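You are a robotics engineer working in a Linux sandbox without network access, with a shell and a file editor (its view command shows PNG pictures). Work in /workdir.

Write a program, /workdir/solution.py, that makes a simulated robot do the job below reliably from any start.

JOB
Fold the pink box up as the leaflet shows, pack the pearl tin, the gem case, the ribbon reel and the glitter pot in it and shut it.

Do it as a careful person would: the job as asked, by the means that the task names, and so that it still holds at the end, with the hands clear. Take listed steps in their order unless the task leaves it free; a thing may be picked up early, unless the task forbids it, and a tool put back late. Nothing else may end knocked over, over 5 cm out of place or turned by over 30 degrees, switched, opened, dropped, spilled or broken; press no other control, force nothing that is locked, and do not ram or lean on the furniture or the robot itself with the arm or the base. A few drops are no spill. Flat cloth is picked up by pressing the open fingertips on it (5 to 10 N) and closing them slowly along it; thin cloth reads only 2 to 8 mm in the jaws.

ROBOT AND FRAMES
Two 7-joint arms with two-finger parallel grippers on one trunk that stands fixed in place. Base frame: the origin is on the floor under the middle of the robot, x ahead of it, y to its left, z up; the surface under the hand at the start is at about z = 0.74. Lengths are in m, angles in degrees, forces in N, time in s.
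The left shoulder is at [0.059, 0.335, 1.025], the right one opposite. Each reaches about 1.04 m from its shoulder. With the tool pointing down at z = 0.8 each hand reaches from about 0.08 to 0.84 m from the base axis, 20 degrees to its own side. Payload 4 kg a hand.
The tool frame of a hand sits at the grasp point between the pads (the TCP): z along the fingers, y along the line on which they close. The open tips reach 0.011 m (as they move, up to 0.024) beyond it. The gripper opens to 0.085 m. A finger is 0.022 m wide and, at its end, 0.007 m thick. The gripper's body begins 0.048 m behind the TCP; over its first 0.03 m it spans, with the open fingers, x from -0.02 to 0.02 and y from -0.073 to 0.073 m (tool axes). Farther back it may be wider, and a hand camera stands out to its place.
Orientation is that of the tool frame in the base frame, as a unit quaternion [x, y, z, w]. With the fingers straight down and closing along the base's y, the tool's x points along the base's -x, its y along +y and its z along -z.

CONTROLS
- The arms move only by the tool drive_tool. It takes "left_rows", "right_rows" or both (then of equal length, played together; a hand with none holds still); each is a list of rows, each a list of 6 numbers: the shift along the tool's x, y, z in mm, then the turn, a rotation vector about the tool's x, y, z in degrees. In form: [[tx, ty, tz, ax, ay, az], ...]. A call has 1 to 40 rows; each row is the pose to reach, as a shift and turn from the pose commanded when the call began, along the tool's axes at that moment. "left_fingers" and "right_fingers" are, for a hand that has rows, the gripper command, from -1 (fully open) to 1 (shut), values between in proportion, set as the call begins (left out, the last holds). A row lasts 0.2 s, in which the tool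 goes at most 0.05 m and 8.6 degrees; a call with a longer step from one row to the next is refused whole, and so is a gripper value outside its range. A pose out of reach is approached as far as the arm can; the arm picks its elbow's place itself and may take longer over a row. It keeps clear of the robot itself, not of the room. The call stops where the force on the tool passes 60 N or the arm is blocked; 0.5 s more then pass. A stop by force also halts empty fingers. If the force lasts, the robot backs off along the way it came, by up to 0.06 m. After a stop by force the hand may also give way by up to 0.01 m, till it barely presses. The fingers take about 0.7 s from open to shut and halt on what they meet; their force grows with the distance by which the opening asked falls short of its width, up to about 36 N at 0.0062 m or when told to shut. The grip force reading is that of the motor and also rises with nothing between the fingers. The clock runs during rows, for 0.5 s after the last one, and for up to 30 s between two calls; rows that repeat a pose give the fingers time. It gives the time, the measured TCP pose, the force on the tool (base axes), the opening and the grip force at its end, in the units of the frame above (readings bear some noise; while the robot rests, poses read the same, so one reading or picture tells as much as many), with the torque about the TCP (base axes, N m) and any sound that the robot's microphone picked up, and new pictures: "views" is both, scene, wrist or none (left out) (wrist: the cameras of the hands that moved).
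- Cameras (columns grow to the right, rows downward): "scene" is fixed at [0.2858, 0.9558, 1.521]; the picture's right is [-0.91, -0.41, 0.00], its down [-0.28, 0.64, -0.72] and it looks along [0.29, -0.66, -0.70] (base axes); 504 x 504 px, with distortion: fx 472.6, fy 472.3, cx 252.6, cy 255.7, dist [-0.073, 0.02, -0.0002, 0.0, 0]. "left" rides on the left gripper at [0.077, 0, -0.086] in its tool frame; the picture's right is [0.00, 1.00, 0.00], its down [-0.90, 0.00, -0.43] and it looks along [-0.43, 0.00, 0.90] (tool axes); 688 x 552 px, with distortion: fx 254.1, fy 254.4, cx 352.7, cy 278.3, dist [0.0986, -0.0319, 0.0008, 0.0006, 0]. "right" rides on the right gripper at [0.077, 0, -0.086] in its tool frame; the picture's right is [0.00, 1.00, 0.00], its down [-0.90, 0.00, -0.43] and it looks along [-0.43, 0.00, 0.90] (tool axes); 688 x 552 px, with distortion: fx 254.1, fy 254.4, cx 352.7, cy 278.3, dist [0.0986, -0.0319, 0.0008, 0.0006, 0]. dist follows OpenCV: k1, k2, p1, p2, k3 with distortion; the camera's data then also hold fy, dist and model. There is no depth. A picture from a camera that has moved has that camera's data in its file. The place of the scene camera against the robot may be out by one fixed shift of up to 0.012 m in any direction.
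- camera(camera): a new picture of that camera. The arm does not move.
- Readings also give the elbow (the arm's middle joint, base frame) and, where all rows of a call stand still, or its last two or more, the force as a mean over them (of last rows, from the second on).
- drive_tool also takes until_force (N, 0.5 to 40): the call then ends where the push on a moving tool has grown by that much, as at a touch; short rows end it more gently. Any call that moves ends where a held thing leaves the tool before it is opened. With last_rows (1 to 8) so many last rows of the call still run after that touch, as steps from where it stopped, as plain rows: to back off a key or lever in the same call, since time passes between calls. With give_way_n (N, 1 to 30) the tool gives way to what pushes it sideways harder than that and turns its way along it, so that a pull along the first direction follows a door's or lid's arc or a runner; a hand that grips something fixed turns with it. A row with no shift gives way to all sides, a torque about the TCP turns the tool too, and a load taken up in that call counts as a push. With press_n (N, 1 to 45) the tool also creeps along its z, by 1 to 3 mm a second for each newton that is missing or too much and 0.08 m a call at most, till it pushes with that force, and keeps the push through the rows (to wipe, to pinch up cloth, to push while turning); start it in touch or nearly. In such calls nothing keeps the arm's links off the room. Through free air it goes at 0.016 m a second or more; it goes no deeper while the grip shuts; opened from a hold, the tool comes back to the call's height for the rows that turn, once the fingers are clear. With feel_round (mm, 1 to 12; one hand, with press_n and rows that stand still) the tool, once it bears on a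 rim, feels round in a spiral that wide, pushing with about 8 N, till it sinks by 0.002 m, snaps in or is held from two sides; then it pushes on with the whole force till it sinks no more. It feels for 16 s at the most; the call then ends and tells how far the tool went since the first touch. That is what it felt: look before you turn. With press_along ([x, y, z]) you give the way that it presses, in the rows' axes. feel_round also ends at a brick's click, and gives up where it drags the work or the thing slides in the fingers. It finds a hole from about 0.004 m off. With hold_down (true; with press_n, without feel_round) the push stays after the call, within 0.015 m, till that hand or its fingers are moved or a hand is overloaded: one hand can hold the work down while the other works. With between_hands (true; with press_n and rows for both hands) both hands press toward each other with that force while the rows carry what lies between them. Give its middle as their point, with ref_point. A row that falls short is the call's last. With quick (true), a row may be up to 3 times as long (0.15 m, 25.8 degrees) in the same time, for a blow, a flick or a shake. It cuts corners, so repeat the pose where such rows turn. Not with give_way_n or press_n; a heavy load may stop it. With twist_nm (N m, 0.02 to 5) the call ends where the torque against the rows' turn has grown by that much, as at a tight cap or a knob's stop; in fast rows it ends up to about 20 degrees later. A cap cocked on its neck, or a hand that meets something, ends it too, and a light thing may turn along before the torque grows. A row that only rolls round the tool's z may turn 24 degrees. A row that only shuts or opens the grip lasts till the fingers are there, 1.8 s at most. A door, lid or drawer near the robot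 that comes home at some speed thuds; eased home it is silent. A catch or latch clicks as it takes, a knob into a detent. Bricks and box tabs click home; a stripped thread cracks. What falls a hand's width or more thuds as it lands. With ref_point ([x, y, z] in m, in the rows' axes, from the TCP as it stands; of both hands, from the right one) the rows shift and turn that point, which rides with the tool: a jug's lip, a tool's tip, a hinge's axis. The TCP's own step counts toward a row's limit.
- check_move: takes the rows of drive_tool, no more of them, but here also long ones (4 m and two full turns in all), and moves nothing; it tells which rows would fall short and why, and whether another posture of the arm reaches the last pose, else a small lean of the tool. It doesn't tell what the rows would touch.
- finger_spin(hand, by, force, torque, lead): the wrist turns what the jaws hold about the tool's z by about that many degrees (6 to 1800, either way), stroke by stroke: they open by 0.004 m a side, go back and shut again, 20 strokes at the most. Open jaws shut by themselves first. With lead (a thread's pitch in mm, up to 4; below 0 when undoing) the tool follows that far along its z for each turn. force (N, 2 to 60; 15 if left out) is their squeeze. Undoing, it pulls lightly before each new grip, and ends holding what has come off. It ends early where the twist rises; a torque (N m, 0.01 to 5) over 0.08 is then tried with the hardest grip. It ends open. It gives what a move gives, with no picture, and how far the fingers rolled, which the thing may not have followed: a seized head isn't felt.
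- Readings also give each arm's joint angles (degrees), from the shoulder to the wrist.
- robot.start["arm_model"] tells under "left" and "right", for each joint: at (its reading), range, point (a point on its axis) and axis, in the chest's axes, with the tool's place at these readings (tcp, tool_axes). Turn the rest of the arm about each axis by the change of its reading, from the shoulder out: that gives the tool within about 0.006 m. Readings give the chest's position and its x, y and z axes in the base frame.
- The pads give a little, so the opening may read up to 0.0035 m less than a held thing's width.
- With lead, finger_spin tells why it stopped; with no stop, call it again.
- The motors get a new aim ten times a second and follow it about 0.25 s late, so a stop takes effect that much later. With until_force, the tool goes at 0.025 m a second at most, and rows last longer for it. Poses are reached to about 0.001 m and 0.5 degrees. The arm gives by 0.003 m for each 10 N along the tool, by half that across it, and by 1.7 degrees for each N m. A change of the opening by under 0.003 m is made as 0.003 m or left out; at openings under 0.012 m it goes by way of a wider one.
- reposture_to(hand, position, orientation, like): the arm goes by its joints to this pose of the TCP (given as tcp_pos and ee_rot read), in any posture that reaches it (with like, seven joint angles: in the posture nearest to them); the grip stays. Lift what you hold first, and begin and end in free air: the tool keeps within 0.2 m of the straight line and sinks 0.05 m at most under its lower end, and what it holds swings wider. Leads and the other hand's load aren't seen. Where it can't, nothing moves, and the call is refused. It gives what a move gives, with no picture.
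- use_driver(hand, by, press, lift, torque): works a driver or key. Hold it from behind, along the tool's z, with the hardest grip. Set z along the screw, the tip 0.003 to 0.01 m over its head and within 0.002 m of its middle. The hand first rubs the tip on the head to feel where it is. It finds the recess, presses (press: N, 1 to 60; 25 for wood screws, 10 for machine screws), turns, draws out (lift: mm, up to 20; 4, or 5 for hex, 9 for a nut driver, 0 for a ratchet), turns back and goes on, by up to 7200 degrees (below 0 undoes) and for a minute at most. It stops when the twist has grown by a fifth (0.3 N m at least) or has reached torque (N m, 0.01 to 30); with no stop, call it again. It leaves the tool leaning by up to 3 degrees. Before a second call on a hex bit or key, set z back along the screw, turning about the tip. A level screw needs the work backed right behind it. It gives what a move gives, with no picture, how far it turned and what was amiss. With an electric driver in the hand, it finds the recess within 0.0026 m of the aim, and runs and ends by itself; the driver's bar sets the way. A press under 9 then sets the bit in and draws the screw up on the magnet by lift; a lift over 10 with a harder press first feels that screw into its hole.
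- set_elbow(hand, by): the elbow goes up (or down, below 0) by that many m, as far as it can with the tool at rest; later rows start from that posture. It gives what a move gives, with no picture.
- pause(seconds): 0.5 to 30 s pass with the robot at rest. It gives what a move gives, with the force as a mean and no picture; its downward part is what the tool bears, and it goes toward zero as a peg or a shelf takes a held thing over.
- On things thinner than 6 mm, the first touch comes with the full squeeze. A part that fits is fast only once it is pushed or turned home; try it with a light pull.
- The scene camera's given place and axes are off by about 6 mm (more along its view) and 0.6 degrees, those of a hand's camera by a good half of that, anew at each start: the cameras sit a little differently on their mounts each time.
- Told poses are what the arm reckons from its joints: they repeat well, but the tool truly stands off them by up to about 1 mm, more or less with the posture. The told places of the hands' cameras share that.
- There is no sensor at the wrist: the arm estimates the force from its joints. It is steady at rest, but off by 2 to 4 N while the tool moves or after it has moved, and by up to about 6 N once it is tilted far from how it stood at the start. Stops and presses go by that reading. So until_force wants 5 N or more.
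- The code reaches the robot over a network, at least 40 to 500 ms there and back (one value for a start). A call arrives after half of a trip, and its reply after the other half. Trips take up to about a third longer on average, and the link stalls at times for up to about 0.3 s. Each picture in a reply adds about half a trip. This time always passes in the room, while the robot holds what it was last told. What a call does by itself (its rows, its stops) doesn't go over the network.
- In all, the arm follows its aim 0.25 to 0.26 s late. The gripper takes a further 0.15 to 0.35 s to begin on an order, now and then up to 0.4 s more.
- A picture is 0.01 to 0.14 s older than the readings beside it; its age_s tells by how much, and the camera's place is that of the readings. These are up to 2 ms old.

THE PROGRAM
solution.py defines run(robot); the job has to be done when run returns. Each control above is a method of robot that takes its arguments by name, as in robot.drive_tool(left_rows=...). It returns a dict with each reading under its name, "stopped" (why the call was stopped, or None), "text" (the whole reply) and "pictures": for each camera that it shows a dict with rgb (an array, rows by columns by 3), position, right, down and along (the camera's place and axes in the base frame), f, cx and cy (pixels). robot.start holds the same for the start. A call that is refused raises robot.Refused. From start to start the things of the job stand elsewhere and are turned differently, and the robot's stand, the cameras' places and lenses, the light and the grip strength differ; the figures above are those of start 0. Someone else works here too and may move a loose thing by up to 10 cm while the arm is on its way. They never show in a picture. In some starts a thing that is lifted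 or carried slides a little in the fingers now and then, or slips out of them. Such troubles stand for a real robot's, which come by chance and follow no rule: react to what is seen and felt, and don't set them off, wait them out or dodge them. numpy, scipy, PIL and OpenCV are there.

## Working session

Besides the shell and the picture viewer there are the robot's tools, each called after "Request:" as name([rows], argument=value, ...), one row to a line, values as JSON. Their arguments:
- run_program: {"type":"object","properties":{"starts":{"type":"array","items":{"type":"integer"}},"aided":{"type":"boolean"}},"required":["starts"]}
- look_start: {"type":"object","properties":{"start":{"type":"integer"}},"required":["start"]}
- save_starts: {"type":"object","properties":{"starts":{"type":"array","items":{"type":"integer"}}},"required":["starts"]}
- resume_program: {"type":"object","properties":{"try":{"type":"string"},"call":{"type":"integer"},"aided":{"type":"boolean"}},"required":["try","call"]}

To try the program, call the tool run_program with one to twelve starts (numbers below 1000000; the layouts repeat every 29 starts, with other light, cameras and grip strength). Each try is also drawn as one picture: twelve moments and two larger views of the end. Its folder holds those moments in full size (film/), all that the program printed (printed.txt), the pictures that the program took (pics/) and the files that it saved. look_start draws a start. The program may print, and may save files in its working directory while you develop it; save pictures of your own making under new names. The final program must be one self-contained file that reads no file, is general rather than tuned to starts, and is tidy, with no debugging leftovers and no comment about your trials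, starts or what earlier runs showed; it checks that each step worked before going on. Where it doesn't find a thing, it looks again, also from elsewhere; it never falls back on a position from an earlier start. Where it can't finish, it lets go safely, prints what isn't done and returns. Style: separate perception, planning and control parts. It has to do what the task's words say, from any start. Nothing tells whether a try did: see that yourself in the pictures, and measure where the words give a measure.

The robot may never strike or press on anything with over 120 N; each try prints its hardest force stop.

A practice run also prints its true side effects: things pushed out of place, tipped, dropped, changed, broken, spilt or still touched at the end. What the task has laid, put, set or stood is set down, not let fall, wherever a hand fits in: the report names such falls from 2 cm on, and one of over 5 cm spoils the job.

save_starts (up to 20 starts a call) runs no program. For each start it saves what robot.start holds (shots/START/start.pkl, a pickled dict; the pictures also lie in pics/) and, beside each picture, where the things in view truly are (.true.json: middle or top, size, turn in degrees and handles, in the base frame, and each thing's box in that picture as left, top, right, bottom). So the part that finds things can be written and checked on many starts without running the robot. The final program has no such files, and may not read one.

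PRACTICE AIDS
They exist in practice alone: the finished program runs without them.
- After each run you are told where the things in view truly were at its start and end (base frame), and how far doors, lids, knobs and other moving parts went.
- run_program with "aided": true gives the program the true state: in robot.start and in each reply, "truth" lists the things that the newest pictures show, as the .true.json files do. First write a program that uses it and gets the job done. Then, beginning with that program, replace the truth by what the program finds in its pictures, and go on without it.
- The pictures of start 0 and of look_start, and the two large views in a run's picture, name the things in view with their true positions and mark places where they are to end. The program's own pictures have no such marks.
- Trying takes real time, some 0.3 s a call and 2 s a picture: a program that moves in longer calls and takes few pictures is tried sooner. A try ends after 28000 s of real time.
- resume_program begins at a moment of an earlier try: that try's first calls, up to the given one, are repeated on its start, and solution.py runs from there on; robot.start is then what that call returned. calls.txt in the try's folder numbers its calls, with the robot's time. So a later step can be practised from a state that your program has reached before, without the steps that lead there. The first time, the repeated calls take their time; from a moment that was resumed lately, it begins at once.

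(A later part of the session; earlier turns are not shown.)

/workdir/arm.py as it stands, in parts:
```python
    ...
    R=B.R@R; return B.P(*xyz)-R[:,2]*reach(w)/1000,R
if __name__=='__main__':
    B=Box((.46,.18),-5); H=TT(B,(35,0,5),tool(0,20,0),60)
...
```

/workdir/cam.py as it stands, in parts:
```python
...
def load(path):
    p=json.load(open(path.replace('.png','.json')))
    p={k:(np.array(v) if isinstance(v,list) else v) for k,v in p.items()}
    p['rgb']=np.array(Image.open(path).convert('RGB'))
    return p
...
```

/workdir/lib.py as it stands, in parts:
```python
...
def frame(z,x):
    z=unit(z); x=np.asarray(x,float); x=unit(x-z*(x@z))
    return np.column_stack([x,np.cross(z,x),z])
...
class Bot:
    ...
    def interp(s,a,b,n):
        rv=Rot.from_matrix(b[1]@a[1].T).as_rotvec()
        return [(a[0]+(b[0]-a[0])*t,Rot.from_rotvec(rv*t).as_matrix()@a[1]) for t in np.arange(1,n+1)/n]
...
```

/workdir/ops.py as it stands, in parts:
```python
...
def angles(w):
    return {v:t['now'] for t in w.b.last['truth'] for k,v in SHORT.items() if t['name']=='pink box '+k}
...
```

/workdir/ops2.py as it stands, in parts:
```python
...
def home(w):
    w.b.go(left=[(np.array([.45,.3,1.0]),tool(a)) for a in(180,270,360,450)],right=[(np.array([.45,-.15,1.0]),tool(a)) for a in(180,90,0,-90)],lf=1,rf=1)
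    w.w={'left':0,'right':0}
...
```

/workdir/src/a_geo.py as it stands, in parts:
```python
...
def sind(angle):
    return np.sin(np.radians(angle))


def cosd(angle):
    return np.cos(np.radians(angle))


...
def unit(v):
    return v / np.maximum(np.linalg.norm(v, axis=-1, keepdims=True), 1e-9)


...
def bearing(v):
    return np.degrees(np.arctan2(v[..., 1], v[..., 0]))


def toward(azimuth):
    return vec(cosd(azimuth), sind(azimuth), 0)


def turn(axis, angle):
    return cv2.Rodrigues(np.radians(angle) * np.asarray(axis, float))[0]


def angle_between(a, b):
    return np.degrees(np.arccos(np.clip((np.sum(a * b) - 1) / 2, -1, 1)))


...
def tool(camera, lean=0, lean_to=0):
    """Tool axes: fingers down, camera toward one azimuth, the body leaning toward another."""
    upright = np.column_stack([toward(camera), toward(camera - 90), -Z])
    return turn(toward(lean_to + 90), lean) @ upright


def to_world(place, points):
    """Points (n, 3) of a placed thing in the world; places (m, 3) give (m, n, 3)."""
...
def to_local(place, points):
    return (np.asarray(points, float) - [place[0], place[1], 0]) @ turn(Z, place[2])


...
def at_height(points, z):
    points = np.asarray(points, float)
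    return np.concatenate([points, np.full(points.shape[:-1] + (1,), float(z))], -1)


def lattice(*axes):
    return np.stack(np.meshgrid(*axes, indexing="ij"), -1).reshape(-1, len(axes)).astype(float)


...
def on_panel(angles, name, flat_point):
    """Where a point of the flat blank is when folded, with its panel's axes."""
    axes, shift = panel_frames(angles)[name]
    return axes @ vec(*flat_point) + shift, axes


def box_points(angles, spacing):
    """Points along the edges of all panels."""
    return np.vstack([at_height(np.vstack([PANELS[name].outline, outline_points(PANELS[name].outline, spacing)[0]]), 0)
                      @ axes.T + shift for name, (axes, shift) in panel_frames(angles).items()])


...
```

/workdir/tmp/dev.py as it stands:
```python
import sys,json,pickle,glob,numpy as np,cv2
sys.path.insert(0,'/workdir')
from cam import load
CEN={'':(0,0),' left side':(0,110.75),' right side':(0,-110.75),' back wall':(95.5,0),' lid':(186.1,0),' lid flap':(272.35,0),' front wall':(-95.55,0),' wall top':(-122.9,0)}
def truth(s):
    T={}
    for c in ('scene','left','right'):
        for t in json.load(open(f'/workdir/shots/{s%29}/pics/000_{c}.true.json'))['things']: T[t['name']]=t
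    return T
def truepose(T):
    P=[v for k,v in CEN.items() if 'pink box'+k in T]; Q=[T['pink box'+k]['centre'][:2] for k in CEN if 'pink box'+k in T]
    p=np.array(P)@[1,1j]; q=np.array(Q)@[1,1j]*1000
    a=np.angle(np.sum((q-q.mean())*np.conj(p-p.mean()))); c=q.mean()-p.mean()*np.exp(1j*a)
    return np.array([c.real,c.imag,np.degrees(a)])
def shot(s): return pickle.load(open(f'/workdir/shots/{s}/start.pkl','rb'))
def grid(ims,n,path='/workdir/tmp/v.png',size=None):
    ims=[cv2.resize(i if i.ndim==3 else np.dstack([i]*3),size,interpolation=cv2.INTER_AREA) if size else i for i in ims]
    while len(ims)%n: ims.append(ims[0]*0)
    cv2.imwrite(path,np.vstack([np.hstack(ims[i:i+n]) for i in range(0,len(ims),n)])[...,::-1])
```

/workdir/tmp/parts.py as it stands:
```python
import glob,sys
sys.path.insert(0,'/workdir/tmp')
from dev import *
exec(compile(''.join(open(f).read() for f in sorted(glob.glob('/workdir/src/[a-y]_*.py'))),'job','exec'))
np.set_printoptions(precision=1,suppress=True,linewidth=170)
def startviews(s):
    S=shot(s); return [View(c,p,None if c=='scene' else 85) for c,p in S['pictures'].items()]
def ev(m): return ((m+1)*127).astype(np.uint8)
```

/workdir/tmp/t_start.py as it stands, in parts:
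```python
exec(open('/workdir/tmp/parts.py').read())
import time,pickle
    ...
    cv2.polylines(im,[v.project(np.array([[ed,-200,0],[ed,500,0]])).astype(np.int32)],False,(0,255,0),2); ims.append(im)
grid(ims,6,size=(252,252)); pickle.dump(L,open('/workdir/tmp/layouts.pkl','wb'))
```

```bash
cd /workdir; cat > src/e_moves.py <<'E'


# ==================================================================================== planning
#
# A plan maps the names of its phases to lists of moves in the box frame.

Move = namedtuple("Move", "kind paths openings step amount", defaults=({}, 30, 0))
PAD = 11.0
LOOK_FOCUS = vec(55, 0, 0)
SHUT_FINGERS = np.vstack([lattice([-PAD, PAD], [-5.3, 5.3], [0, -37]), lattice([-7, 7], [-12, 12], [-12, -41])])


def drive(hand, path, step=30, opening=None):
    return Move("drive", {hand: path}, {} if opening is None else {hand: opening}, step)


def drive_both(left, right, step):
    return Move("drive", {"left": left, "right": right}, step=step)


def travel(poses, openings=None):
    """From the looking poses through free air."""
    return Move("travel", {hand: [pose] for hand, pose in poses.items()}, openings or {})


def fingers(hand, pose, opening):
    return drive(hand, [pose] * 4, opening=opening)


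def hold_down(hand, pose, force):
    return Move("hold", {hand: [pose]}, amount=force)


def let_go(hand, pose):
    return Move("let go", {hand: [pose]})


def dwell(seconds):
    return Move("dwell", {}, amount=seconds)


def raised(pose, z):
    return vec(pose[0][0], pose[0][1], z), pose[1]


def backed(pose, distance):
    return pose[0] - distance * pose[1][:, 2], pose[1]


def look_poses(place):
    """World poses from which the two cameras see the box slantwise from opposite sides."""
    heading = place[2] if abs(place[2]) < 25 else 0
    focus = np.clip(to_world(place, LOOK_FOCUS), [380, -30, 0], [530, 240, 0])
    return {hand: (focus + 100 * toward(heading + 90 * s) + 196 * Z, tool(heading + 90 * s, 25, heading + 90 * s))
            for hand, s in SIGN.items()}


def park_pose(hand):
    return vec(360, 60 + 350 * SIGN[hand], 240), tool(60 * SIGN[hand])


def plan_crease(name, angles, mover, hold, top, wait, camera_turn=0):
    """Lift a flat panel by its edge with the side of the shut fingers and bend it over to `top`."""
    panel = PANELS[name]
    out = np.cross(Z, panel.axis)
    length = np.max((at_height(panel.outline, 0) - panel.hinge) @ out)
    hinge = panel.hinge + (200 * X if "wing" in name else 0)
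    radius, axes, holder = 0.67 * length, tool(bearing(out) + camera_turn), OTHER[mover]

    def at(u, z):
        return hinge + (u + PAD) * out + z * Z, axes

    def lifting(a):
        squeeze, slip = np.interp(a, [0, 20, 65], [9, 8, 3]), np.interp(a, [20, 65], [4, 3])
        return at(length * cosd(a) - squeeze, (length - slip) * sind(a) - 1.5)

    over = [at(radius * cosd(a) - 2 * sind(a), 1.5 + radius * sind(a) + 0.5 * cosd(a))
            for a in [*range(100, top - 4, 10), top]]
    upright, now = at(3, radius + 4), angles.get(name, 0)
    outside = length * max(cosd(now), 0) + 12
    plan = {"reach": [travel({mover: at(outside, 100), holder: raised(hold, 100)})],
            "hold": [hold_down(holder, hold, 35)]}
    if now < 18:
        plan["feel"] = [drive(mover, [at(outside, 15), at(outside - 2, -2)]),
                        drive(mover, [at(outside - 21, -2)], 5)]
        plan["lift"] = [drive(mover, [lifting(a) for a in (0, 2, 4, 6, 8, 10, 13, 16, 20, 25, 30, 35, 40)], 5)]
        plan["withdraw"] = [drive(mover, [at(outside + 2, 35)])]
        rising = [lifting(a) for a in range(45, 66, 5)]
    else:
        plan["hold"].append(drive(mover, [at(outside, min(length * sind(now) - 10, radius))]))
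        rising = [at(length * cosd(a) - 1, min(length * sind(a) - 10, radius)) for a in np.arange(now, 66, 5)]
    plan["fold"] = [drive(mover, rising + [upright] + over, 10), dwell(wait),
                    drive(mover, over[-2::-1] + [at(12, radius + 4), at(32, radius + 4), at(32, 100)]),
                    let_go(holder, raised(hold, 100))]
    return plan


def plan_side(side, angles, mover=None, camera_turn=0, holder_turn=0):
    away = -90 * SIGN[side]
    if camera_turn or holder_turn:
        hold = (vec(0, -60 * SIGN[side], 7.5), tool(away + holder_turn, 20, away))
    else:
        hold = (vec(0, -25 * SIGN[side], 7.5), tool(away, 15, away))
    return plan_crease(f"{side} side", angles, mover or side, hold, 156, 15, camera_turn)


def plan_wing(side, angles):
    away = -90 * SIGN[side]
    return plan_crease(f"{side} wing", angles, side, (vec(200, -25 * SIGN[side], 7.5), tool(away, 15, away)), 175, 5)


def plan_flap(angles):
    """The flap is only bent upright: its spring against the front wall is what keeps the lid shut."""
    return plan_crease("flap", angles, "left", (vec(145, 0, 7.5), tool(-90, 20, 215)), 98, 0)


def plan_ear(side, end, angles):
    """Sweep an ear round its upright hinge into the box, far enough for it to stay there."""
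    s, e, name = SIGN[side], -1 if end == "front" else 1, f"{side} {end} ear"
    top, wait = (150, 0) if end == "front" else (170, 15)
    axes, wall = tool(90 * s), f"{side} side"

    def pushing(a):
        point, panel = on_panel({wall: angles.get(wall, 90), name: a}, name, (108.2 * e, 92 * s, 0))
        tip, normal, push = vec(point[0], point[1], 7), panel[:, 2], unit(panel[:, 2] * [1, 1, 0])
        depth = np.max((tip + SHUT_FINGERS @ axes.T - point) @ normal) + CARD / 2
        return tip - push * depth / (push @ normal), axes

    sweep = [pushing(a) for a in np.linspace(min(angles.get(name, 0), 100) - 16, top, 13)]
    hold = (vec(-25 * e, -30 * s, 7.5), tool(-90 * s, 15, -90 * s))
    back = [pushing(a) for a in range(top - 15, 70, -15)]
    return {"reach": [travel({side: raised(sweep[0], 100), OTHER[side]: raised(hold, 100)})],
            "hold": [hold_down(OTHER[side], hold, 25)],
            "fold": [drive(side, sweep[:1]), drive(side, sweep, 20), dwell(wait),
                     drive(side, back + [raised(back[-1], 100)], 20), let_go(OTHER[side], raised(hold, 100))]}


def plan_front(angles):
    """Raise the front wall, crease the inner wall, roll it over the ears and press its tabs home."""
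    hold, upright = (vec(42, 12, 11), tool(0, 27, 45)), tool(180)

    def at(x, z):
        return vec(x, 0, z), upright

    def lifting(a, radius):
        return at(-71.5 - PAD - radius * cosd(a), radius * sind(a) - 0.6)

    def gripping(*folds):
        tip, axes = on_panel(dict(zip(FRONT, folds)), "inner wall", (-141.2, 18, 0))
        return tip, axes @ turn(Z, 25) @ np.column_stack([Y, Z, X])

    def astride(x, z, tilt):
        """Open fingers, tilted back over the wall, with the leading fingertip at x, z."""
        along, down = vec(cosd(tilt), 0, sind(tilt)), vec(sind(tilt), 0, -cosd(tilt))
        return vec(x, 5, z) - 18 * along - PAD * sind(20) * down, turn(-Y, tilt) @ tool(90, 20, 270)

    def behind(a):
        x, _, z = on_panel(dict(zip(FRONT, (a, 2, 60))), "inner wall", (-150.2, 0, -1.5))[0]
        return astride(x, z, 48)

    scoop = backed(gripping(45, 0, 0), 13)
    rolling = [(-54, 68, 46), (-53, 60, 38), (-53, 52, 35), (-53, 44, 32), (-54, 36, 28), (-57, 28, 18),
               (-61, 22, 8), (-64, 17, 0)]
    pinch, ridge = astride(-50.2, 20, 0), (vec(-67, 60, 66), tool(90, 35, 90))
    return {
        "reach": [travel({"left": raised(hold, 100), "right": at(-195, 100)})],
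        "hold": [hold_down("left", hold, 35)],
        "feel": [drive("right", [at(-195, 100), at(-194, 15), at(-192, -0.6)], opening=0),
                 drive("right", [at(-173, -0.6)], 5)],
        "lift": [drive("right", [lifting(a, 93) for a in (4, 9, 14, 19)]
                       + [lifting(12, 94), lifting(5, 96), at(-186, 6), at(-190, 5), at(-190, -0.6)]
                       + [lifting(0, 93)] * 2 + [lifting(a, 94) for a in range(5, 61, 5)], 10),
                 drive("right", [at(-156, 70), at(-186, 40), at(-206, 40)], 15),
                 drive("right", [(vec(-210, 0, 80), tool(90))])],
        "grip": [drive("right", [(scoop[0] + shift, scoop[1]) for shift in
                                 (vec(-40, 0, 10), vec(-35, 0, -6), vec(-10, 0, -6), vec(0, 0, 0))], 20, opening=85),
                 fingers("right", gripping(45, 0, 0), 0)],
        "miss": [fingers("right", gripping(45, 0, 0), 60),
                 drive("right", [backed(gripping(45, 0, 0), 70), (vec(-210, 0, 100), tool(90))])],
        "crease": [drive("right", [gripping(*folds) for folds in
                                   ((35, 10, 20), (20, 18, 55), (6, 22, 97), (25, 15, 65), (50, 10, 50))], 10),
                   fingers("right", gripping(50, 10, 50), 40),
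                   drive("right", [backed(gripping(50, 10, 50), 55)], 20)],
        "roll": [drive("right", [astride(-136, 122, 20), astride(-163, 54, 48)], opening=36),
                 drive("right", [behind(a) for a in (20, 35, 50, 65, 78)], 10),
                 drive("right", [astride(*via) for via in rolling], 4),
                 fingers("right", pinch, 0)],
        "lock": [let_go("left", raised(hold, 100)), drive("left", [raised(ridge, 95)]),
                 hold_down("left", ridge, 35),
                 fingers("right", pinch, 22), fingers("right", pinch, 0)],
        "leave": [fingers("right", raised(pinch, 24), 40), drive("right", [raised(pinch, 110)]),
                  let_go("left", raised(ridge, 110))],
    }


def plan_back_wall(angles):
    """Raise the back wall by the lid's left wing, letting the grip turn once on the way."""
    hinge, tilt = vec(71.5, 0, 1.5), turn(X, angles.get("left wing", 100) - 90)
    grasp = vec(195, 82, 1.5) + 16 * tilt[:, 2]
    hold, now = (vec(-74, -55, 55), tool(180, 20, 235)), angles.get("back wall", 0)

    def at(a, lean, pull=0):
        swing = turn(-Y, a)
        return hinge + swing @ (grasp - hinge + pull * X), swing @ tilt @ tool(0, lean, 0)

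    return {
        "reach": [travel({"left": backed(at(now, 22), 90), "right": raised(hold, 110)}, {"left": 30})],
        "hold": [hold_down("right", hold, 25)],
        "grip": [drive("left", [at(now, 22)]), fingers("left", at(now, 22), 0)],
        "fold": [drive("left", [at(a, 22, 1) for a in [*np.arange(now + 6, 61, 6), 50, 40, 30, 24]], 15),
                 fingers("left", at(24, 22), 14), drive("left", [at(24, 52)]), fingers("left", at(24, 52), 0),
                 drive("left", [at(a, 52, 1) for a in [*range(30, 91, 6), 92]], 15), dwell(15),
                 drive("left", [at(a, 52) for a in (80, 70, 60, 52)], 15),
                 fingers("left", at(52, 52), 30), drive("left", [backed(at(52, 52), 70)]),
                 let_go("right", raised(hold, 110))],
    }


def plan_packing(angles):
    """The poses over the supplies' slots, to choose the box's place by."""
    return {name: [drive("right", [(vec(*supply.slot, z), tool(0)) for z in (90, 10)], opening=supply.width)]
            for name, supply in SUPPLIES.items()}


def plan_shutting(angles):
    """The left hand swings the lid over and bears on it; the right tucks the flap in and presses."""
    hold = (vec(-62, -90, 54), tool(215, 28, 255))

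    def on_lid(lid, distance, sink):
        return on_panel({"back wall": 90, "lid": lid}, "lid", (119.5 + distance, 20, sink - 1.5))[0]

    def pushing(lid, distance, lean, sink=1):
        axes = tool(0, lean, 0)
        return on_lid(lid, distance, sink) + PAD * axes[:, 0], axes

    def astride(lid, distance, lean, opening, sink=1, camera=90):
        """One fingertip on the lid, the other behind the back wall."""
        return on_lid(lid, distance, sink) + opening / 2 * vec(cosd(lean), 0, -sind(lean)), tool(camera, lean, 0)

    def tucking(lid, flap, lean, sink=0):
        axes = tool(180, lean, 180)
        point = on_panel({"back wall": 90, "lid": lid, "flap": flap}, "flap", (280.7, -15, sink - 1.5))[0]
        return point + PAD * axes[:, 0], axes

    def shifted(pose, *shift):
        return pose[0] + shift, pose[1]

    now = angles.get("back wall", 40)
    raising = [(vec(80.5 + 181.2 * cosd(a), 20, 181.2 * sind(a) - 24), tool(0)) for a in np.linspace(now - 6, 85, 6)]
    start = shifted(raising[0], 20, 0, 8)
    closing = [(10, 102, 1), (20, 95, 4), (28, 85, 9), (35, 75, 14), (43, 60, 20), (50, 48, 26), (55, 40, 30), (58, 36, 32)]
    tucks = [(64, 62, 0, 1), (64, 75, 0, 1), (64, 88, 3, 2), (64, 100, 6, 3), (65, 112, 8, 3), (69, 110, 8, 3),
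             (73, 107, 8, 3), (76.5, 103, 8, 3)]
    first, last = tucking(64, 50, 0), tucking(76.5, 103, 8)
    press, shut = (vec(-49, -15, 48), tool(180)), astride(90, 31.5, 39, 42)
    return {
        "reach": [travel({"left": raised(start, 215), "right": raised(hold, 120)})],
        "hold": [hold_down("right", hold, 20)],
        "swing": [drive("left", [start]), drive("left", raising + [pushing(0, 107, 0, 0)], 20),
                  drive("left", [pushing(*via) for via in closing], 12),
                  drive("left", [astride(58, 36, 32, 0, camera=camera) for camera in (0, 45, 90)]),
                  fingers("left", astride(58, 32, 34, 0), 12),
                  drive("left", [astride(58, 32, 34, 20)] + [astride(58, 32, 34, 42)] * 3, opening=42),
                  drive("left", [astride(58, 32, 42, 44)]),
                  let_go("right", (vec(-100, -130, 100), hold[1]))],
        "tuck": [drive("left", [astride(64, 31.5, 39, 42, 2)], 10),
                 drive("right", [shifted(first, -20, -80, 30), shifted(first, 0, 0, 25)]), drive("right", [first], 6),
                 drive_both([astride(lid, 31.5, 39, 42, 2 + sink) for lid, _, _, sink in tucks],
                            [tucking(*via) for via in tucks], 2),
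                 drive("right", [shifted(last, -10, 0, 1), shifted(last, -25, 0, 10), shifted(last, -25, 0, 50)], 8)],
        "press": [drive("right", [shifted(press, 3, 0, 52)]), drive_both([shut], [press], 5)],
        "leave": [drive("left", [backed(shut, 40), shifted(backed(shut, 40), 0, 40, 80)], 20),
                  drive("right", [raised(press, 70), shifted(press, -60, -105, 92)], 15)],
    }


def wall_grip(side, angles, camera):
    """A pose that pinches a raised side wall."""
    tip, _ = on_panel(angles, f"{side} side", (10, 112 * SIGN[side], 0))
    return tip, tool(camera, 90 - angles[f"{side} side"], 90 * SIGN[side])
E
cat > src/f_place.py <<'E'


# ------------------------------------------------------------------- room for the arms and the box

SHOULDER = vec(59, 335, 285)
UPPER_ARM, FOREARM, WRIST_TO_TIP = 420.8, 314.3, 333.5
SWIVEL = 18
HAND_BALLS = np.array([(0, 0, -12, 14), (0, 0, -40, 18), (0, 36, -82, 28), (0, -36, -82, 28), (0, 0, -125, 46),
                       (80, 0, -122, 30), (0, 0, -185, 48), (61, 22, -205, 32), (61, -22, -205, 32),
                       (0, 0, -260, 48), (0, 0, -333, 55)], float)


def hand_balls(tip, axes):
    """Balls (x, y, z, radius) that cover a hand."""
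    centres = tip[..., None, :] + HAND_BALLS[:, :3] @ np.swapaxes(axes, -1, -2)
    return np.concatenate([centres, np.broadcast_to(HAND_BALLS[:, 3:], centres.shape[:-1] + (1,))], -1)


def arm_posture(hand, tip, axes):
    """Joint angles, elbow and wrist that reach a world pose with the elbow up and a little outward."""
    s = SIGN[hand]
    shoulder, wrist = SHOULDER * [1, s, 1], tip - WRIST_TO_TIP * axes[..., 2]
    line = unit(wrist - shoulder)
    span = np.clip(np.linalg.norm(wrist - shoulder, axis=-1, keepdims=True), 120, UPPER_ARM + FOREARM - 1)
    up = unit(Z - line * line[..., 2:])
    along = (UPPER_ARM ** 2 - FOREARM ** 2 + span ** 2) / (2 * span)
    elbow = shoulder + along * line + np.sqrt(UPPER_ARM ** 2 - along ** 2) * (
        cosd(SWIVEL) * up + s * sind(SWIVEL) * np.cross(up, line))
    links = [np.broadcast_to(Z, elbow.shape), unit(elbow - shoulder), unit(wrist - elbow), axes[..., 2]]
    pivots = [unit(np.cross(a, b)) for a, b in zip(links, links[1:])] + [-axes[..., 1]]
    joints = [-s * bearing(links[1])]
    for i in range(3):
        joints.append(np.degrees(np.arccos(np.clip(dot(links[i], links[i + 1]), -1, 1))))
        joints.append(s * np.degrees(np.arctan2(dot(np.cross(pivots[i], pivots[i + 1]), links[i + 1]),
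                                                dot(pivots[i], pivots[i + 1]))))
    return np.stack(joints, -1), elbow, wrist


def world_pose(place, pose):
    """A pose of the box frame in the world, for one place or many."""
    place = np.asarray(place, float)
    tip = to_world(place, pose[0][None])[..., 0, :]
    return tip, np.swapaxes(to_world(place * [0, 0, 1], pose[1].T), -1, -2)


class Room:
    """What stands on the table besides the box, and the table's near edge."""

    def __init__(self, tray, easel, edge):
        self.tray, self.easel, self.edge = tray, easel, edge

    def tray_gap(self, points):
        x, y, z = np.moveaxis(to_local(self.tray, points), -1, 0)
        return np.maximum(np.maximum(np.abs(x), np.abs(y)) - TRAY_HALF, z - TRAY_FLOOR - SUPPLY_HEIGHT)

    def easel_gap(self, points):
        x, y, z = np.moveaxis(to_local(self.easel, points), -1, 0)
        run, _, rise = unit(EASEL_TOP)
        return np.max([z * run - x * rise, np.abs(y - EASEL_WIDTH / 2) - EASEL_WIDTH / 2,
                       z - EASEL_TOP[2], x - 2 * EASEL_TOP[0]], 0)

    def box_strain(self, places, angles):
        """By how many mm the box at each place falls short of a safe distance from things."""
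        rim = box_points(angles, 40)
        rim = rim[np.unique(np.round(rim / 12), axis=0, return_index=True)[1]]
        points = to_world(places, rim)
        base = to_world(places, at_height(PANELS["base"].outline, 0))[..., 0].min(1)
        return np.max([12 - self.tray_gap(points).min(1), 22 - self.easel_gap(points).min(1),
                       (self.edge - base) / 4, (130 - points[..., 0].min(1)) / 2, np.zeros(len(places))], 0)

    def arm_strain(self, hand, tip, axes):
        """How far poses overstep the arm's limits or safe distances, and points along the arm."""
        joints, elbow, wrist = arm_posture(hand, tip, axes)
        balls = hand_balls(tip, axes)
        span = np.linalg.norm(wrist - SHOULDER * [1, SIGN[hand], 1], axis=-1)
        strain = np.max([span - 715, joints[..., 3] - 138, joints[..., 5] - 108, (np.abs(joints[..., 6]) - 158),
                         TRUNK_FRONT - wrist[..., 0],
                         8 - (self.tray_gap(balls[..., :3]) - balls[..., 3]).min(-1),
                         20 - (self.easel_gap(balls[..., :3]) - balls[..., 3]).min(-1), np.zeros(span.shape)], 0)
        line = [elbow + part * (wrist - elbow) for part in (0, 0.35, 0.7, 1)] + [wrist + 80 * axes[..., 2]]
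        return strain, np.stack(line, -2)

    def plan_strain(self, plan, places):
        """The worst strain of a plan's poses with the box at each place."""
        worst, lines, last = np.zeros(len(places)), {}, {}
        for move in (move for phase in plan.values() for move in phase):
            for hand, path in move.paths.items():
                for pose in path:
                    if hand in last and np.linalg.norm(pose[0] - last[hand][0]) < 25 \
                            and angle_between(pose[1], last[hand][1]) < 10:
                        continue
                    strain, lines[hand] = self.arm_strain(hand, *world_pose(places, pose))
                    worst, last[hand] = np.maximum(worst, strain), pose
                    if len(lines) == 2:
                        gaps = np.linalg.norm(lines["left"][:, :, None] - lines["right"][:, None], axis=-1)
                        worst = np.maximum(worst, (ARM_GAP - gaps.min((1, 2))) / 2)
        return worst


TRUNK_FRONT, ARM_GAP = 130, 140
Slide = namedtuple("Slide", "hand grip route")


def plan_slide(room, place, angles, plans):
    """Slide the box by a side wall to where the first plan, and as far as may be the later ones, have room."""
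    def line(start, low, high, step):
        return start + step * np.arange(np.floor(min(low - start, 0) / step), np.ceil(max(high - start, 0) / step) + 1)

    axes = [line(place[0], 330, 620, 15), line(place[1], -40, 380, 15), line(place[2], -40, 40, 5)]
    places = lattice(*axes)
    start = np.argmin(np.abs(places - place).sum(1))
    box = room.box_strain(places, angles)

    ends = np.flatnonzero((np.abs(places[:, 2]) < 31) & (box < box.min() + 6))
    cost = 20 * (room.plan_strain(plans[0], places[ends]) + box[ends])
    ends, cost = ends[cost < cost.min() + 100], cost[cost < cost.min() + 100]
    cost += np.abs(places[ends, 2] + 5) / 8
    for rank, plan in enumerate(plans[1:]):
        cost += np.minimum(room.plan_strain(plan, places[ends]), 10) * 0.8 ** rank

    index = np.arange(len(places)).reshape([len(axis) for axis in axes])
    links = []
    for shift in lattice([-1, 0, 1], [-1, 0, 1], [-1, 0, 1])[14:].astype(int):
        a = index[tuple(slice(max(-d, 0), n - max(d, 0)) for d, n in zip(shift, index.shape))]
        b = index[tuple(slice(max(d, 0), n - max(-d, 0)) for d, n in zip(shift, index.shape))]
        links.append((a.ravel(), b.ravel(), np.full(a.size, np.linalg.norm(shift))))
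    a, b, length = (np.concatenate(part) for part in zip(*links))

    best = (np.inf, None)
    for side in (side for side in HANDS if angles.get(f"{side} side", 0) > 60):
        for hand, camera in ((hand, camera) for hand in HANDS for camera in (0, 180)):
            grip = wall_grip(side, angles, camera)
            if room.arm_strain(hand, *world_pose(place, grip))[0] > 8:
                continue
            strain = np.maximum(box, room.arm_strain(hand, *world_pose(places, grip))[0])
            toll = np.where(strain > max(10, strain[start] + 1), 1e4, 0.15 + strain ** 2 / 20)
            graph = sparse.csr_matrix((length * (toll[a] + toll[b]) / 2, (a, b)), (len(places), len(places)))
            distance, previous = dijkstra(graph, False, start, return_predecessors=True)
            total = cost + distance[ends] + (camera != 0) + (hand != side)
            if total.min() < min(best[0], 4e3):
                route = [ends[np.argmin(total)]]
                while route[-1] != start:
                    route.append(previous[route[-1]])
                best = (total.min(), Slide(hand, grip, places[route[::-1]]))
    return best[1]


def plan_first_side(room, place):
    """The side and the way to fold it that suit the flat blank where it lies."""
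    options = [(side, mover, camera_turn, holder_turn) for camera_turn in (0, 180) for holder_turn in (0, 90, -90)
               for side in HANDS for mover in (side, OTHER[side])]
    strains = [room.plan_strain(plan_side(option[0], {}, *option[1:]), place[None])[0] for option in options]
    return options[np.argmin(strains + 0.1 * np.arange(len(options)))], min(strains)
E
cat > tmp/t_plan.py <<'E'
exec(open('/workdir/tmp/parts.py').read())
import time
L=pickle.load(open('/workdir/tmp/layouts.pkl','rb')); L[1]['edge']=346; L[17]['easel']=vec(690,390,3)
def chain(first):
    o=OTHER[first]; A={f'{first} side':80}; out=[]
    def add(n,f,**new):
        out.append((n,f(A),dict(A))); A.update({k.replace('_',' '):v for k,v in new.items()})
    add('side2',lambda A:plan_side(o,A),**{f'{o}_side':80})
    for s in HANDS: add(s[0]+'fe',lambda A:plan_ear(s,'front',A),**{f'{s}_front_ear':77})
    add('front',plan_front,front_wall=90,wall_top=90,inner_wall=90,left_side=90,right_side=90)
    for s in HANDS: add(s[0]+'be',lambda A:plan_ear(s,'back',A),**{f'{s}_back_ear':96})
    for s in HANDS: add(s[0]+'w',lambda A:plan_wing(s,A),**{f'{s}_wing':100})
    add('flap',plan_flap,flap=50); add('bw',plan_back_wall,back_wall=41); add('pack',plan_packing); add('shut',plan_shutting)
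    return out
if __name__=='__main__':
  for s in (map(int,sys.argv[1:]) if sys.argv[1:] else range(29)):
    l=L[s]; room=Room(l['tray'],l['easel'],l['edge']); p=l['box'].copy(); t=time.time()
    opt,st=plan_first_side(room,p); txt=f"{s} {np.round(p).astype(int)} {opt[0][0]}{opt[1][0]}{opt[2:]} {st:.0f}"; C=chain(opt[0])
    for i,(n,pl,A) in enumerate(C):
        st=room.plan_strain(pl,p[None])[0]
        if st>4:
            sl=plan_slide(room,p,A,[c[1] for c in C[i:]])
            if sl is None: txt+=f' |{n} NOSLIDE {st:.0f}'; continue
            p=sl.route[-1]; txt+=f" |{n} {st:.0f}>{room.plan_strain(pl,p[None])[0]:.0f} {np.round(p).astype(int)} {sl.hand[0]}{len(sl.route)}"
    print(txt,f'{time.time()-t:.0f}s')
E
python - <<'E'
exec(open('tmp/parts.py').read())
S=shot(9)
for h in HANDS:
    R=Rotation.from_quat(S[h+'_ee_rot']).as_matrix(); print(arm_posture(h,np.array(S[h+'_tcp_pos'])*1000-TABLE+24*R[:,2],R)[0],S[h+'_joint angles'])
E
python tmp/t_plan.py
```

```text
[-13.3  24.1 -39.2  88.8  15.6  72.6 151.8] [-10.2, 23.8, -33.4, 88.2, 13.4, 72.0, 154.8]
[ -8.6  25.3 -37.2  84.3  15.5  75.6 150.2] [-19.7, 32.6, -58.3, 83.4, 27.8, 79.3, 140.4]
0 [520 167  13] ll(0, 0) 0 |rbe 33>0 [370 107  13] l11 1s
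1 [530 141  78] rl(0, -90) 8 |side2 33>0 [545  66  -2] l19 |lw 35>0 [425 156   3] l9 |bw 29>0 [455 156  28] l6 3s
2 [565 209 -39] ll(0, 90) 0 |side2 18>0 [565 224  -4] l9 |rbe 76>0 [385 179   6] l13 |shut 6>0 [385 179  -4] l3 3s
3 [473  16   4] ll(0, 0) 0 |side2 7>0 [563  16  -6] l7 |lw 49>0 [383  76   9] l13 2s
4 [520 155 -32] ll(0, 90) 0 |side2 21>0 [550 125  -2] l7 |rbe 8>0 [370 110  13] l13 2s
5 [474 222 -32] ll(0, 90) 0 |side2 14>0 [579 162  -2] l8 |rbe 51>0 [399 177   3] l13 2s
6 [459 120  -9] ll(0, 0) 0 |side2 12>0 [564 105  -9] l8 |rfe 5>0 [444  75  11] l9 |front 70>0 [549  75  -4] l8 |lw 35>0 [384  75  11] l12 6s
7 [381 155  12] rr(0, 0) 0 |side2 9>0 [546  95  -3] r12 |lw 47>0 [396  80  12] l11 2s
8 [498 170 125] lr(0, 0) 0 |side2 121>0 [408 140  10] l24 |lfe 20>0 [438 140  -5] l4 |rfe 19>0 [423 110  15] l5 |front 77>0 [573  65 -10] l12 |lw 56>0 [393  95  10] l13 4s
9 [382 194  -4] ll(0, 90) 0 |side2 10>0 [547 119  -4] l12 |lw 59>0 [322 134  21] r17 2s
10 [401 259   9] ll(0, 0) 0 |lfe 22>0 [551 229  -1] l11 |rbe 74>0 [386 184   4] l12 2s
11 [508  93 -30] ll(0, 90) 0 |side2 22>0 [568  78  -5] l6 |lw 52>0 [388  78  10] l13 3s
12 [414 136 -20] ll(0, 90) 0 |side2 22>0 [549 106   0] l10 |lw 63>0 [384  91  10] l12 3s
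13 [527 105  24] rr(0, 0) 0 |lfe 22>0 [572  75  -6] l7 |lw 50>0 [407 105  14] l12 2s
14 [478 159  -2] ll(0, 0) 0 |side2 19>0 [583 159  -7] l9 |rbe 46>0 [403 174   3] l13 2s
15 [532 230 -16] ll(0, 90) 0 |side2 6>0 [547 230  -1] l4 |rbe 71>0 [397 170   4] l11 2s
16 [494 212 120] lr(0, 0) 0 |side2 146>0 [539 152   5] l24 |rbe 26>0 [389 182   5] l11 3s
17 [400 143   3] ll(0, 0) 0 |side2 7>0 [550 113  -2] l11 |lw 60>0 [400 113  13] l11 2s
18 [456 265  51] ll(0, 0) 21 |side2 23>0 [561 235  -4] l12 |rbe 81>0 [381 190   6] l13 2s
19 [432 195 -30] ll(0, 90) 0 |side2 13>0 [567  75  -5] l10 |lw 52>0 [372  90  10] l14 2s
20 [524 235 -46] ll(0, 0) 0 |side2 5>0 [584 160  -6] l9 |rbe 48>0 [389 175   4] l14 1s
21 [442  52 118] lr(0, 0) 0 |side2 18>0 [562  22  -7] l33 |lw 49>0 [382  52  13] l13 3s
22 [374 134 -12] ll(0, 90) 0 |side2 22>0 [554  59  -2] l13 |lw 41>0 [389  59  13] l12 2s
23 [500 104 -20] ll(0, 90) 0 |side2 12>0 [560  89  -5] l5 |lw 50>0 [395  89  10] l12 2s
24 [571 126 131] rl(0, 90) 0 |side2 97>0 [556  96  -4] l28 |lw 50>0 [451  51  16] l8 |flap 24>0 [466 186  31] l10 4s
25 [460 168 143] rl(0, 90) 0 |side2 55>0 [550  78  -2] l32 |lw 46>0 [385  78   8] l12 2s
26 [412  62 -13] ll(0, 90) 0 |side2 18>0 [547  62  -3] l10 |lw 33>0 [397  77  12] l11 3s
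27 [419 163 -27] ll(0, 90) 0 |side2 15>0 [554  88  -2] l10 |lw 54>0 [389  88  13] l12 2s
28 [489  61 -31] ll(0, 90) 0 |side2 21>0 [564  46  -6] l6 |lw 40>0 [384  76   9] l13 2s
```

```bash
cd /workdir; ls; wc -l src/*.py; cat src/a_geo.py
```

```text
__pycache__
arm.py
cam.py
lib.py
model.py
ops.py
ops2.py
ops3.py
ops4.py
pics
runs
shots
solution.py
src
start0
summ.py
t1.py
tmp
  202 src/a_geo.py
  118 src/b_view.py
  197 src/c_find.py
  280 src/e_moves.py
  153 src/f_place.py
  950 total
"""Fold a pink mailer box from its flat blank, pack four craft supplies into it and shut it.

Lengths are in mm, angles in degrees. The world frame is the robot's base frame with z counted
from the table top. A "place" is (x, y, heading) on the table. The box frame has its origin under
the middle of the box's base, X toward the lid and Y to the left. A hand's "pose" is the point
between its fingertips with the tool's axes.
"""
import re
from collections import namedtuple

import cv2
import numpy as np
from scipy import sparse
from scipy.optimize import least_squares
from scipy.sparse.csgraph import dijkstra
from scipy.spatial.transform import Rotation

# ==================================================================================== geometry

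TABLE = np.array([0.0, 0.0, 740.0])
X, Y, Z = np.eye(3)
HANDS = ("left", "right")
OTHER = {"left": "right", "right": "left"}
SIGN = {"left": 1, "right": -1}
WORLD = np.zeros(3)


class Trouble(Exception):
    """A step did not go as planned."""


def sind(angle):
    return np.sin(np.radians(angle))


def cosd(angle):
    return np.cos(np.radians(angle))


def wrap(angle):
    return (angle + 180) % 360 - 180


def vec(*values):
    return np.array(values, float)


def unit(v):
    return v / np.maximum(np.linalg.norm(v, axis=-1, keepdims=True), 1e-9)


def dot(a, b):
    return np.sum(a * b, axis=-1)


def bearing(v):
    return np.degrees(np.arctan2(v[..., 1], v[..., 0]))


def toward(azimuth):
    return vec(cosd(azimuth), sind(azimuth), 0)


def turn(axis, angle):
    return cv2.Rodrigues(np.radians(angle) * np.asarray(axis, float))[0]


def angle_between(a, b):
    return np.degrees(np.arccos(np.clip((np.sum(a * b) - 1) / 2, -1, 1)))


def ramp(value, low, high):
    """-1 at `low`, +1 at `high`, linear in between."""
    return np.clip(2 * (value - low) / (high - low) - 1, -1, 1)


def tool(camera, lean=0, lean_to=0):
    """Tool axes: fingers down, camera toward one azimuth, the body leaning toward another."""
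    upright = np.column_stack([toward(camera), toward(camera - 90), -Z])
    return turn(toward(lean_to + 90), lean) @ upright


def to_world(place, points):
    """Points (n, 3) of a placed thing in the world; places (m, 3) give (m, n, 3)."""
    place, points = np.asarray(place, float), np.asarray(points, float)
    x, y, heading = np.moveaxis(place if place.ndim == 1 else place[:, None], -1, 0)
    c, s = cosd(heading), sind(heading)
    px, py, pz = np.moveaxis(points, -1, 0)
    return np.stack(np.broadcast_arrays(x + c * px - s * py, y + s * px + c * py, pz), -1)


def to_local(place, points):
    return (np.asarray(points, float) - [place[0], place[1], 0]) @ turn(Z, place[2])


def outline_points(outline, spacing):
    """Points along a polygon, with its inward normal there."""
    outline = np.asarray(outline, float)
    sense = np.sign(cv2.contourArea(outline.astype(np.float32), oriented=True))
    points, inward = [], []
    for a, b in zip(outline, np.roll(outline, -1, 0)):
        count = round(np.linalg.norm(b - a) / spacing)
        points += [a + (b - a) * (i + 0.5) / count for i in range(count)]
        inward += [sense * unit(vec(a[1] - b[1], b[0] - a[0]))] * count
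    return np.array(points), np.array(inward)


def half_planes(outline, count=10):
    """Rows (a, b, c) with a x + b y + c >= 0 inside the outline's convex hull."""
    hull = cv2.convexHull(np.float32(outline))[:, 0].astype(float)
    inward = unit((np.roll(hull, -1, 0) - hull) @ [[0, 1], [-1, 0]])
    return np.resize(np.c_[inward, -dot(inward, hull)], (count, 3))


def at_height(points, z):
    points = np.asarray(points, float)
    return np.concatenate([points, np.full(points.shape[:-1] + (1,), float(z))], -1)


def lattice(*axes):
    return np.stack(np.meshgrid(*axes, indexing="ij"), -1).reshape(-1, len(axes)).astype(float)


# ------------------------------------------------------------------------------ the things

CARD = 3.0
Panel = namedtuple("Panel", "parent hinge axis outline")


def blank_panels():
    """The panels of the flat blank in the box frame; a positive angle folds a panel up."""
    def across(half):
        return np.array(half + [(x, -y) for x, y in half[::-1]], float)

    panels = {
        "base": Panel(None, None, None, across([(-71.5, 86.5), (71.5, 86.5)])),
        "front wall": Panel("base", -71.5 * X, Y, across([(-119.6, 87.3), (-71.5, 87.3)])),
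        "wall top": Panel("front wall", -119.6 * X, Y, across([(-126.2, 84), (-119.6, 84)])),
        "inner wall": Panel("wall top", -126.2 * X, Y, across(
            [(-171.5, 29.5), (-174.3, 31.5), (-174.3, 63.5), (-171.5, 65.5), (-171.5, 81), (-126.2, 84)])),
        "back wall": Panel("base", 71.5 * X, -Y, across([(71.5, 87.3), (119.5, 87.3)])),
        "lid": Panel("back wall", 119.5 * X, -Y, across([(119.5, 83), (252.7, 83)])),
        "flap": Panel("lid", 252.7 * X, -Y, across([(252.7, 77), (292, 65)])),
    }
    side = [(-68.2, 86.5), (68.2, 86.5), (68.2, 135), (-68.2, 135)]
    front_ear = [(-68.2, 89.3), (-68.2, 133.3), (-106.5, 133.3), (-126.5, 123.5), (-126.5, 89.3)]
    back_ear = [(68.2, 89.3), (122.3, 89.3), (122.3, 123.5), (104, 133.3), (68.2, 133.3)]
    wing = [(126, 82), (245.5, 82), (231, 122), (170, 122), (150, 112), (139, 104), (132, 97), (127.5, 89)]
    for name, s in SIGN.items():
        flip = vec(1, s)
        panels[f"{name} side"] = Panel("base", s * 86.5 * Y, s * X, flip * side)
        panels[f"{name} front ear"] = Panel(f"{name} side", -68.2 * X, Y, flip * front_ear)
        panels[f"{name} back ear"] = Panel(f"{name} side", 68.2 * X, -Y, flip * back_ear)
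        panels[f"{name} wing"] = Panel("lid", s * 82 * Y, s * X, flip * wing)
    return panels


PANELS = blank_panels()
FRONT = ("front wall", "wall top", "inner wall")


def panel_frames(angles):
    """For each panel, the rotation and shift that take its flat mid-plane to its folded place."""
    frames = {"base": (np.eye(3), Z * CARD / 2)}
    for name, panel in PANELS.items():
        if panel.parent:
            axes, shift = frames[panel.parent]
            fold = turn(panel.axis, angles.get(name, 0))
            frames[name] = (axes @ fold, axes @ (panel.hinge - fold @ panel.hinge) + shift)
    return frames


def on_panel(angles, name, flat_point):
    """Where a point of the flat blank is when folded, with its panel's axes."""
    axes, shift = panel_frames(angles)[name]
    return axes @ vec(*flat_point) + shift, axes


def box_points(angles, spacing):
    """Points along the edges of all panels."""
    return np.vstack([at_height(np.vstack([PANELS[name].outline, outline_points(PANELS[name].outline, spacing)[0]]), 0)
                      @ axes.T + shift for name, (axes, shift) in panel_frames(angles).items()])


Supply = namedtuple("Supply", "length width slot")
SUPPLY_HEIGHT = 20.0
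SUPPLIES = {
    "pearl tin": Supply(50, 50, (29, 32)),
    "gem case": Supply(56, 40, (27, -37)),
    "ribbon reel": Supply(50, 50, (-29, 32)),
    "glitter pot": Supply(42, 42, (-31, -37)),
}
TRAY_HALF, TRAY_RIM, TRAY_FLOOR = 90.0, 10.0, 4.0

# The leaflet's easel: origin at the sheet's lower right corner, x to the back, y along the sheet.
EASEL_WIDTH, EASEL_DEPTH = 430.0, 200.0
EASEL_TOP = vec(153, 0, 265)


def fingertip_reach(opening):
    """How far the fingertips stand out beyond the TCP."""
    return np.sqrt(57.15 ** 2 - (opening / 2 - 5.7) ** 2) - 32.9
```

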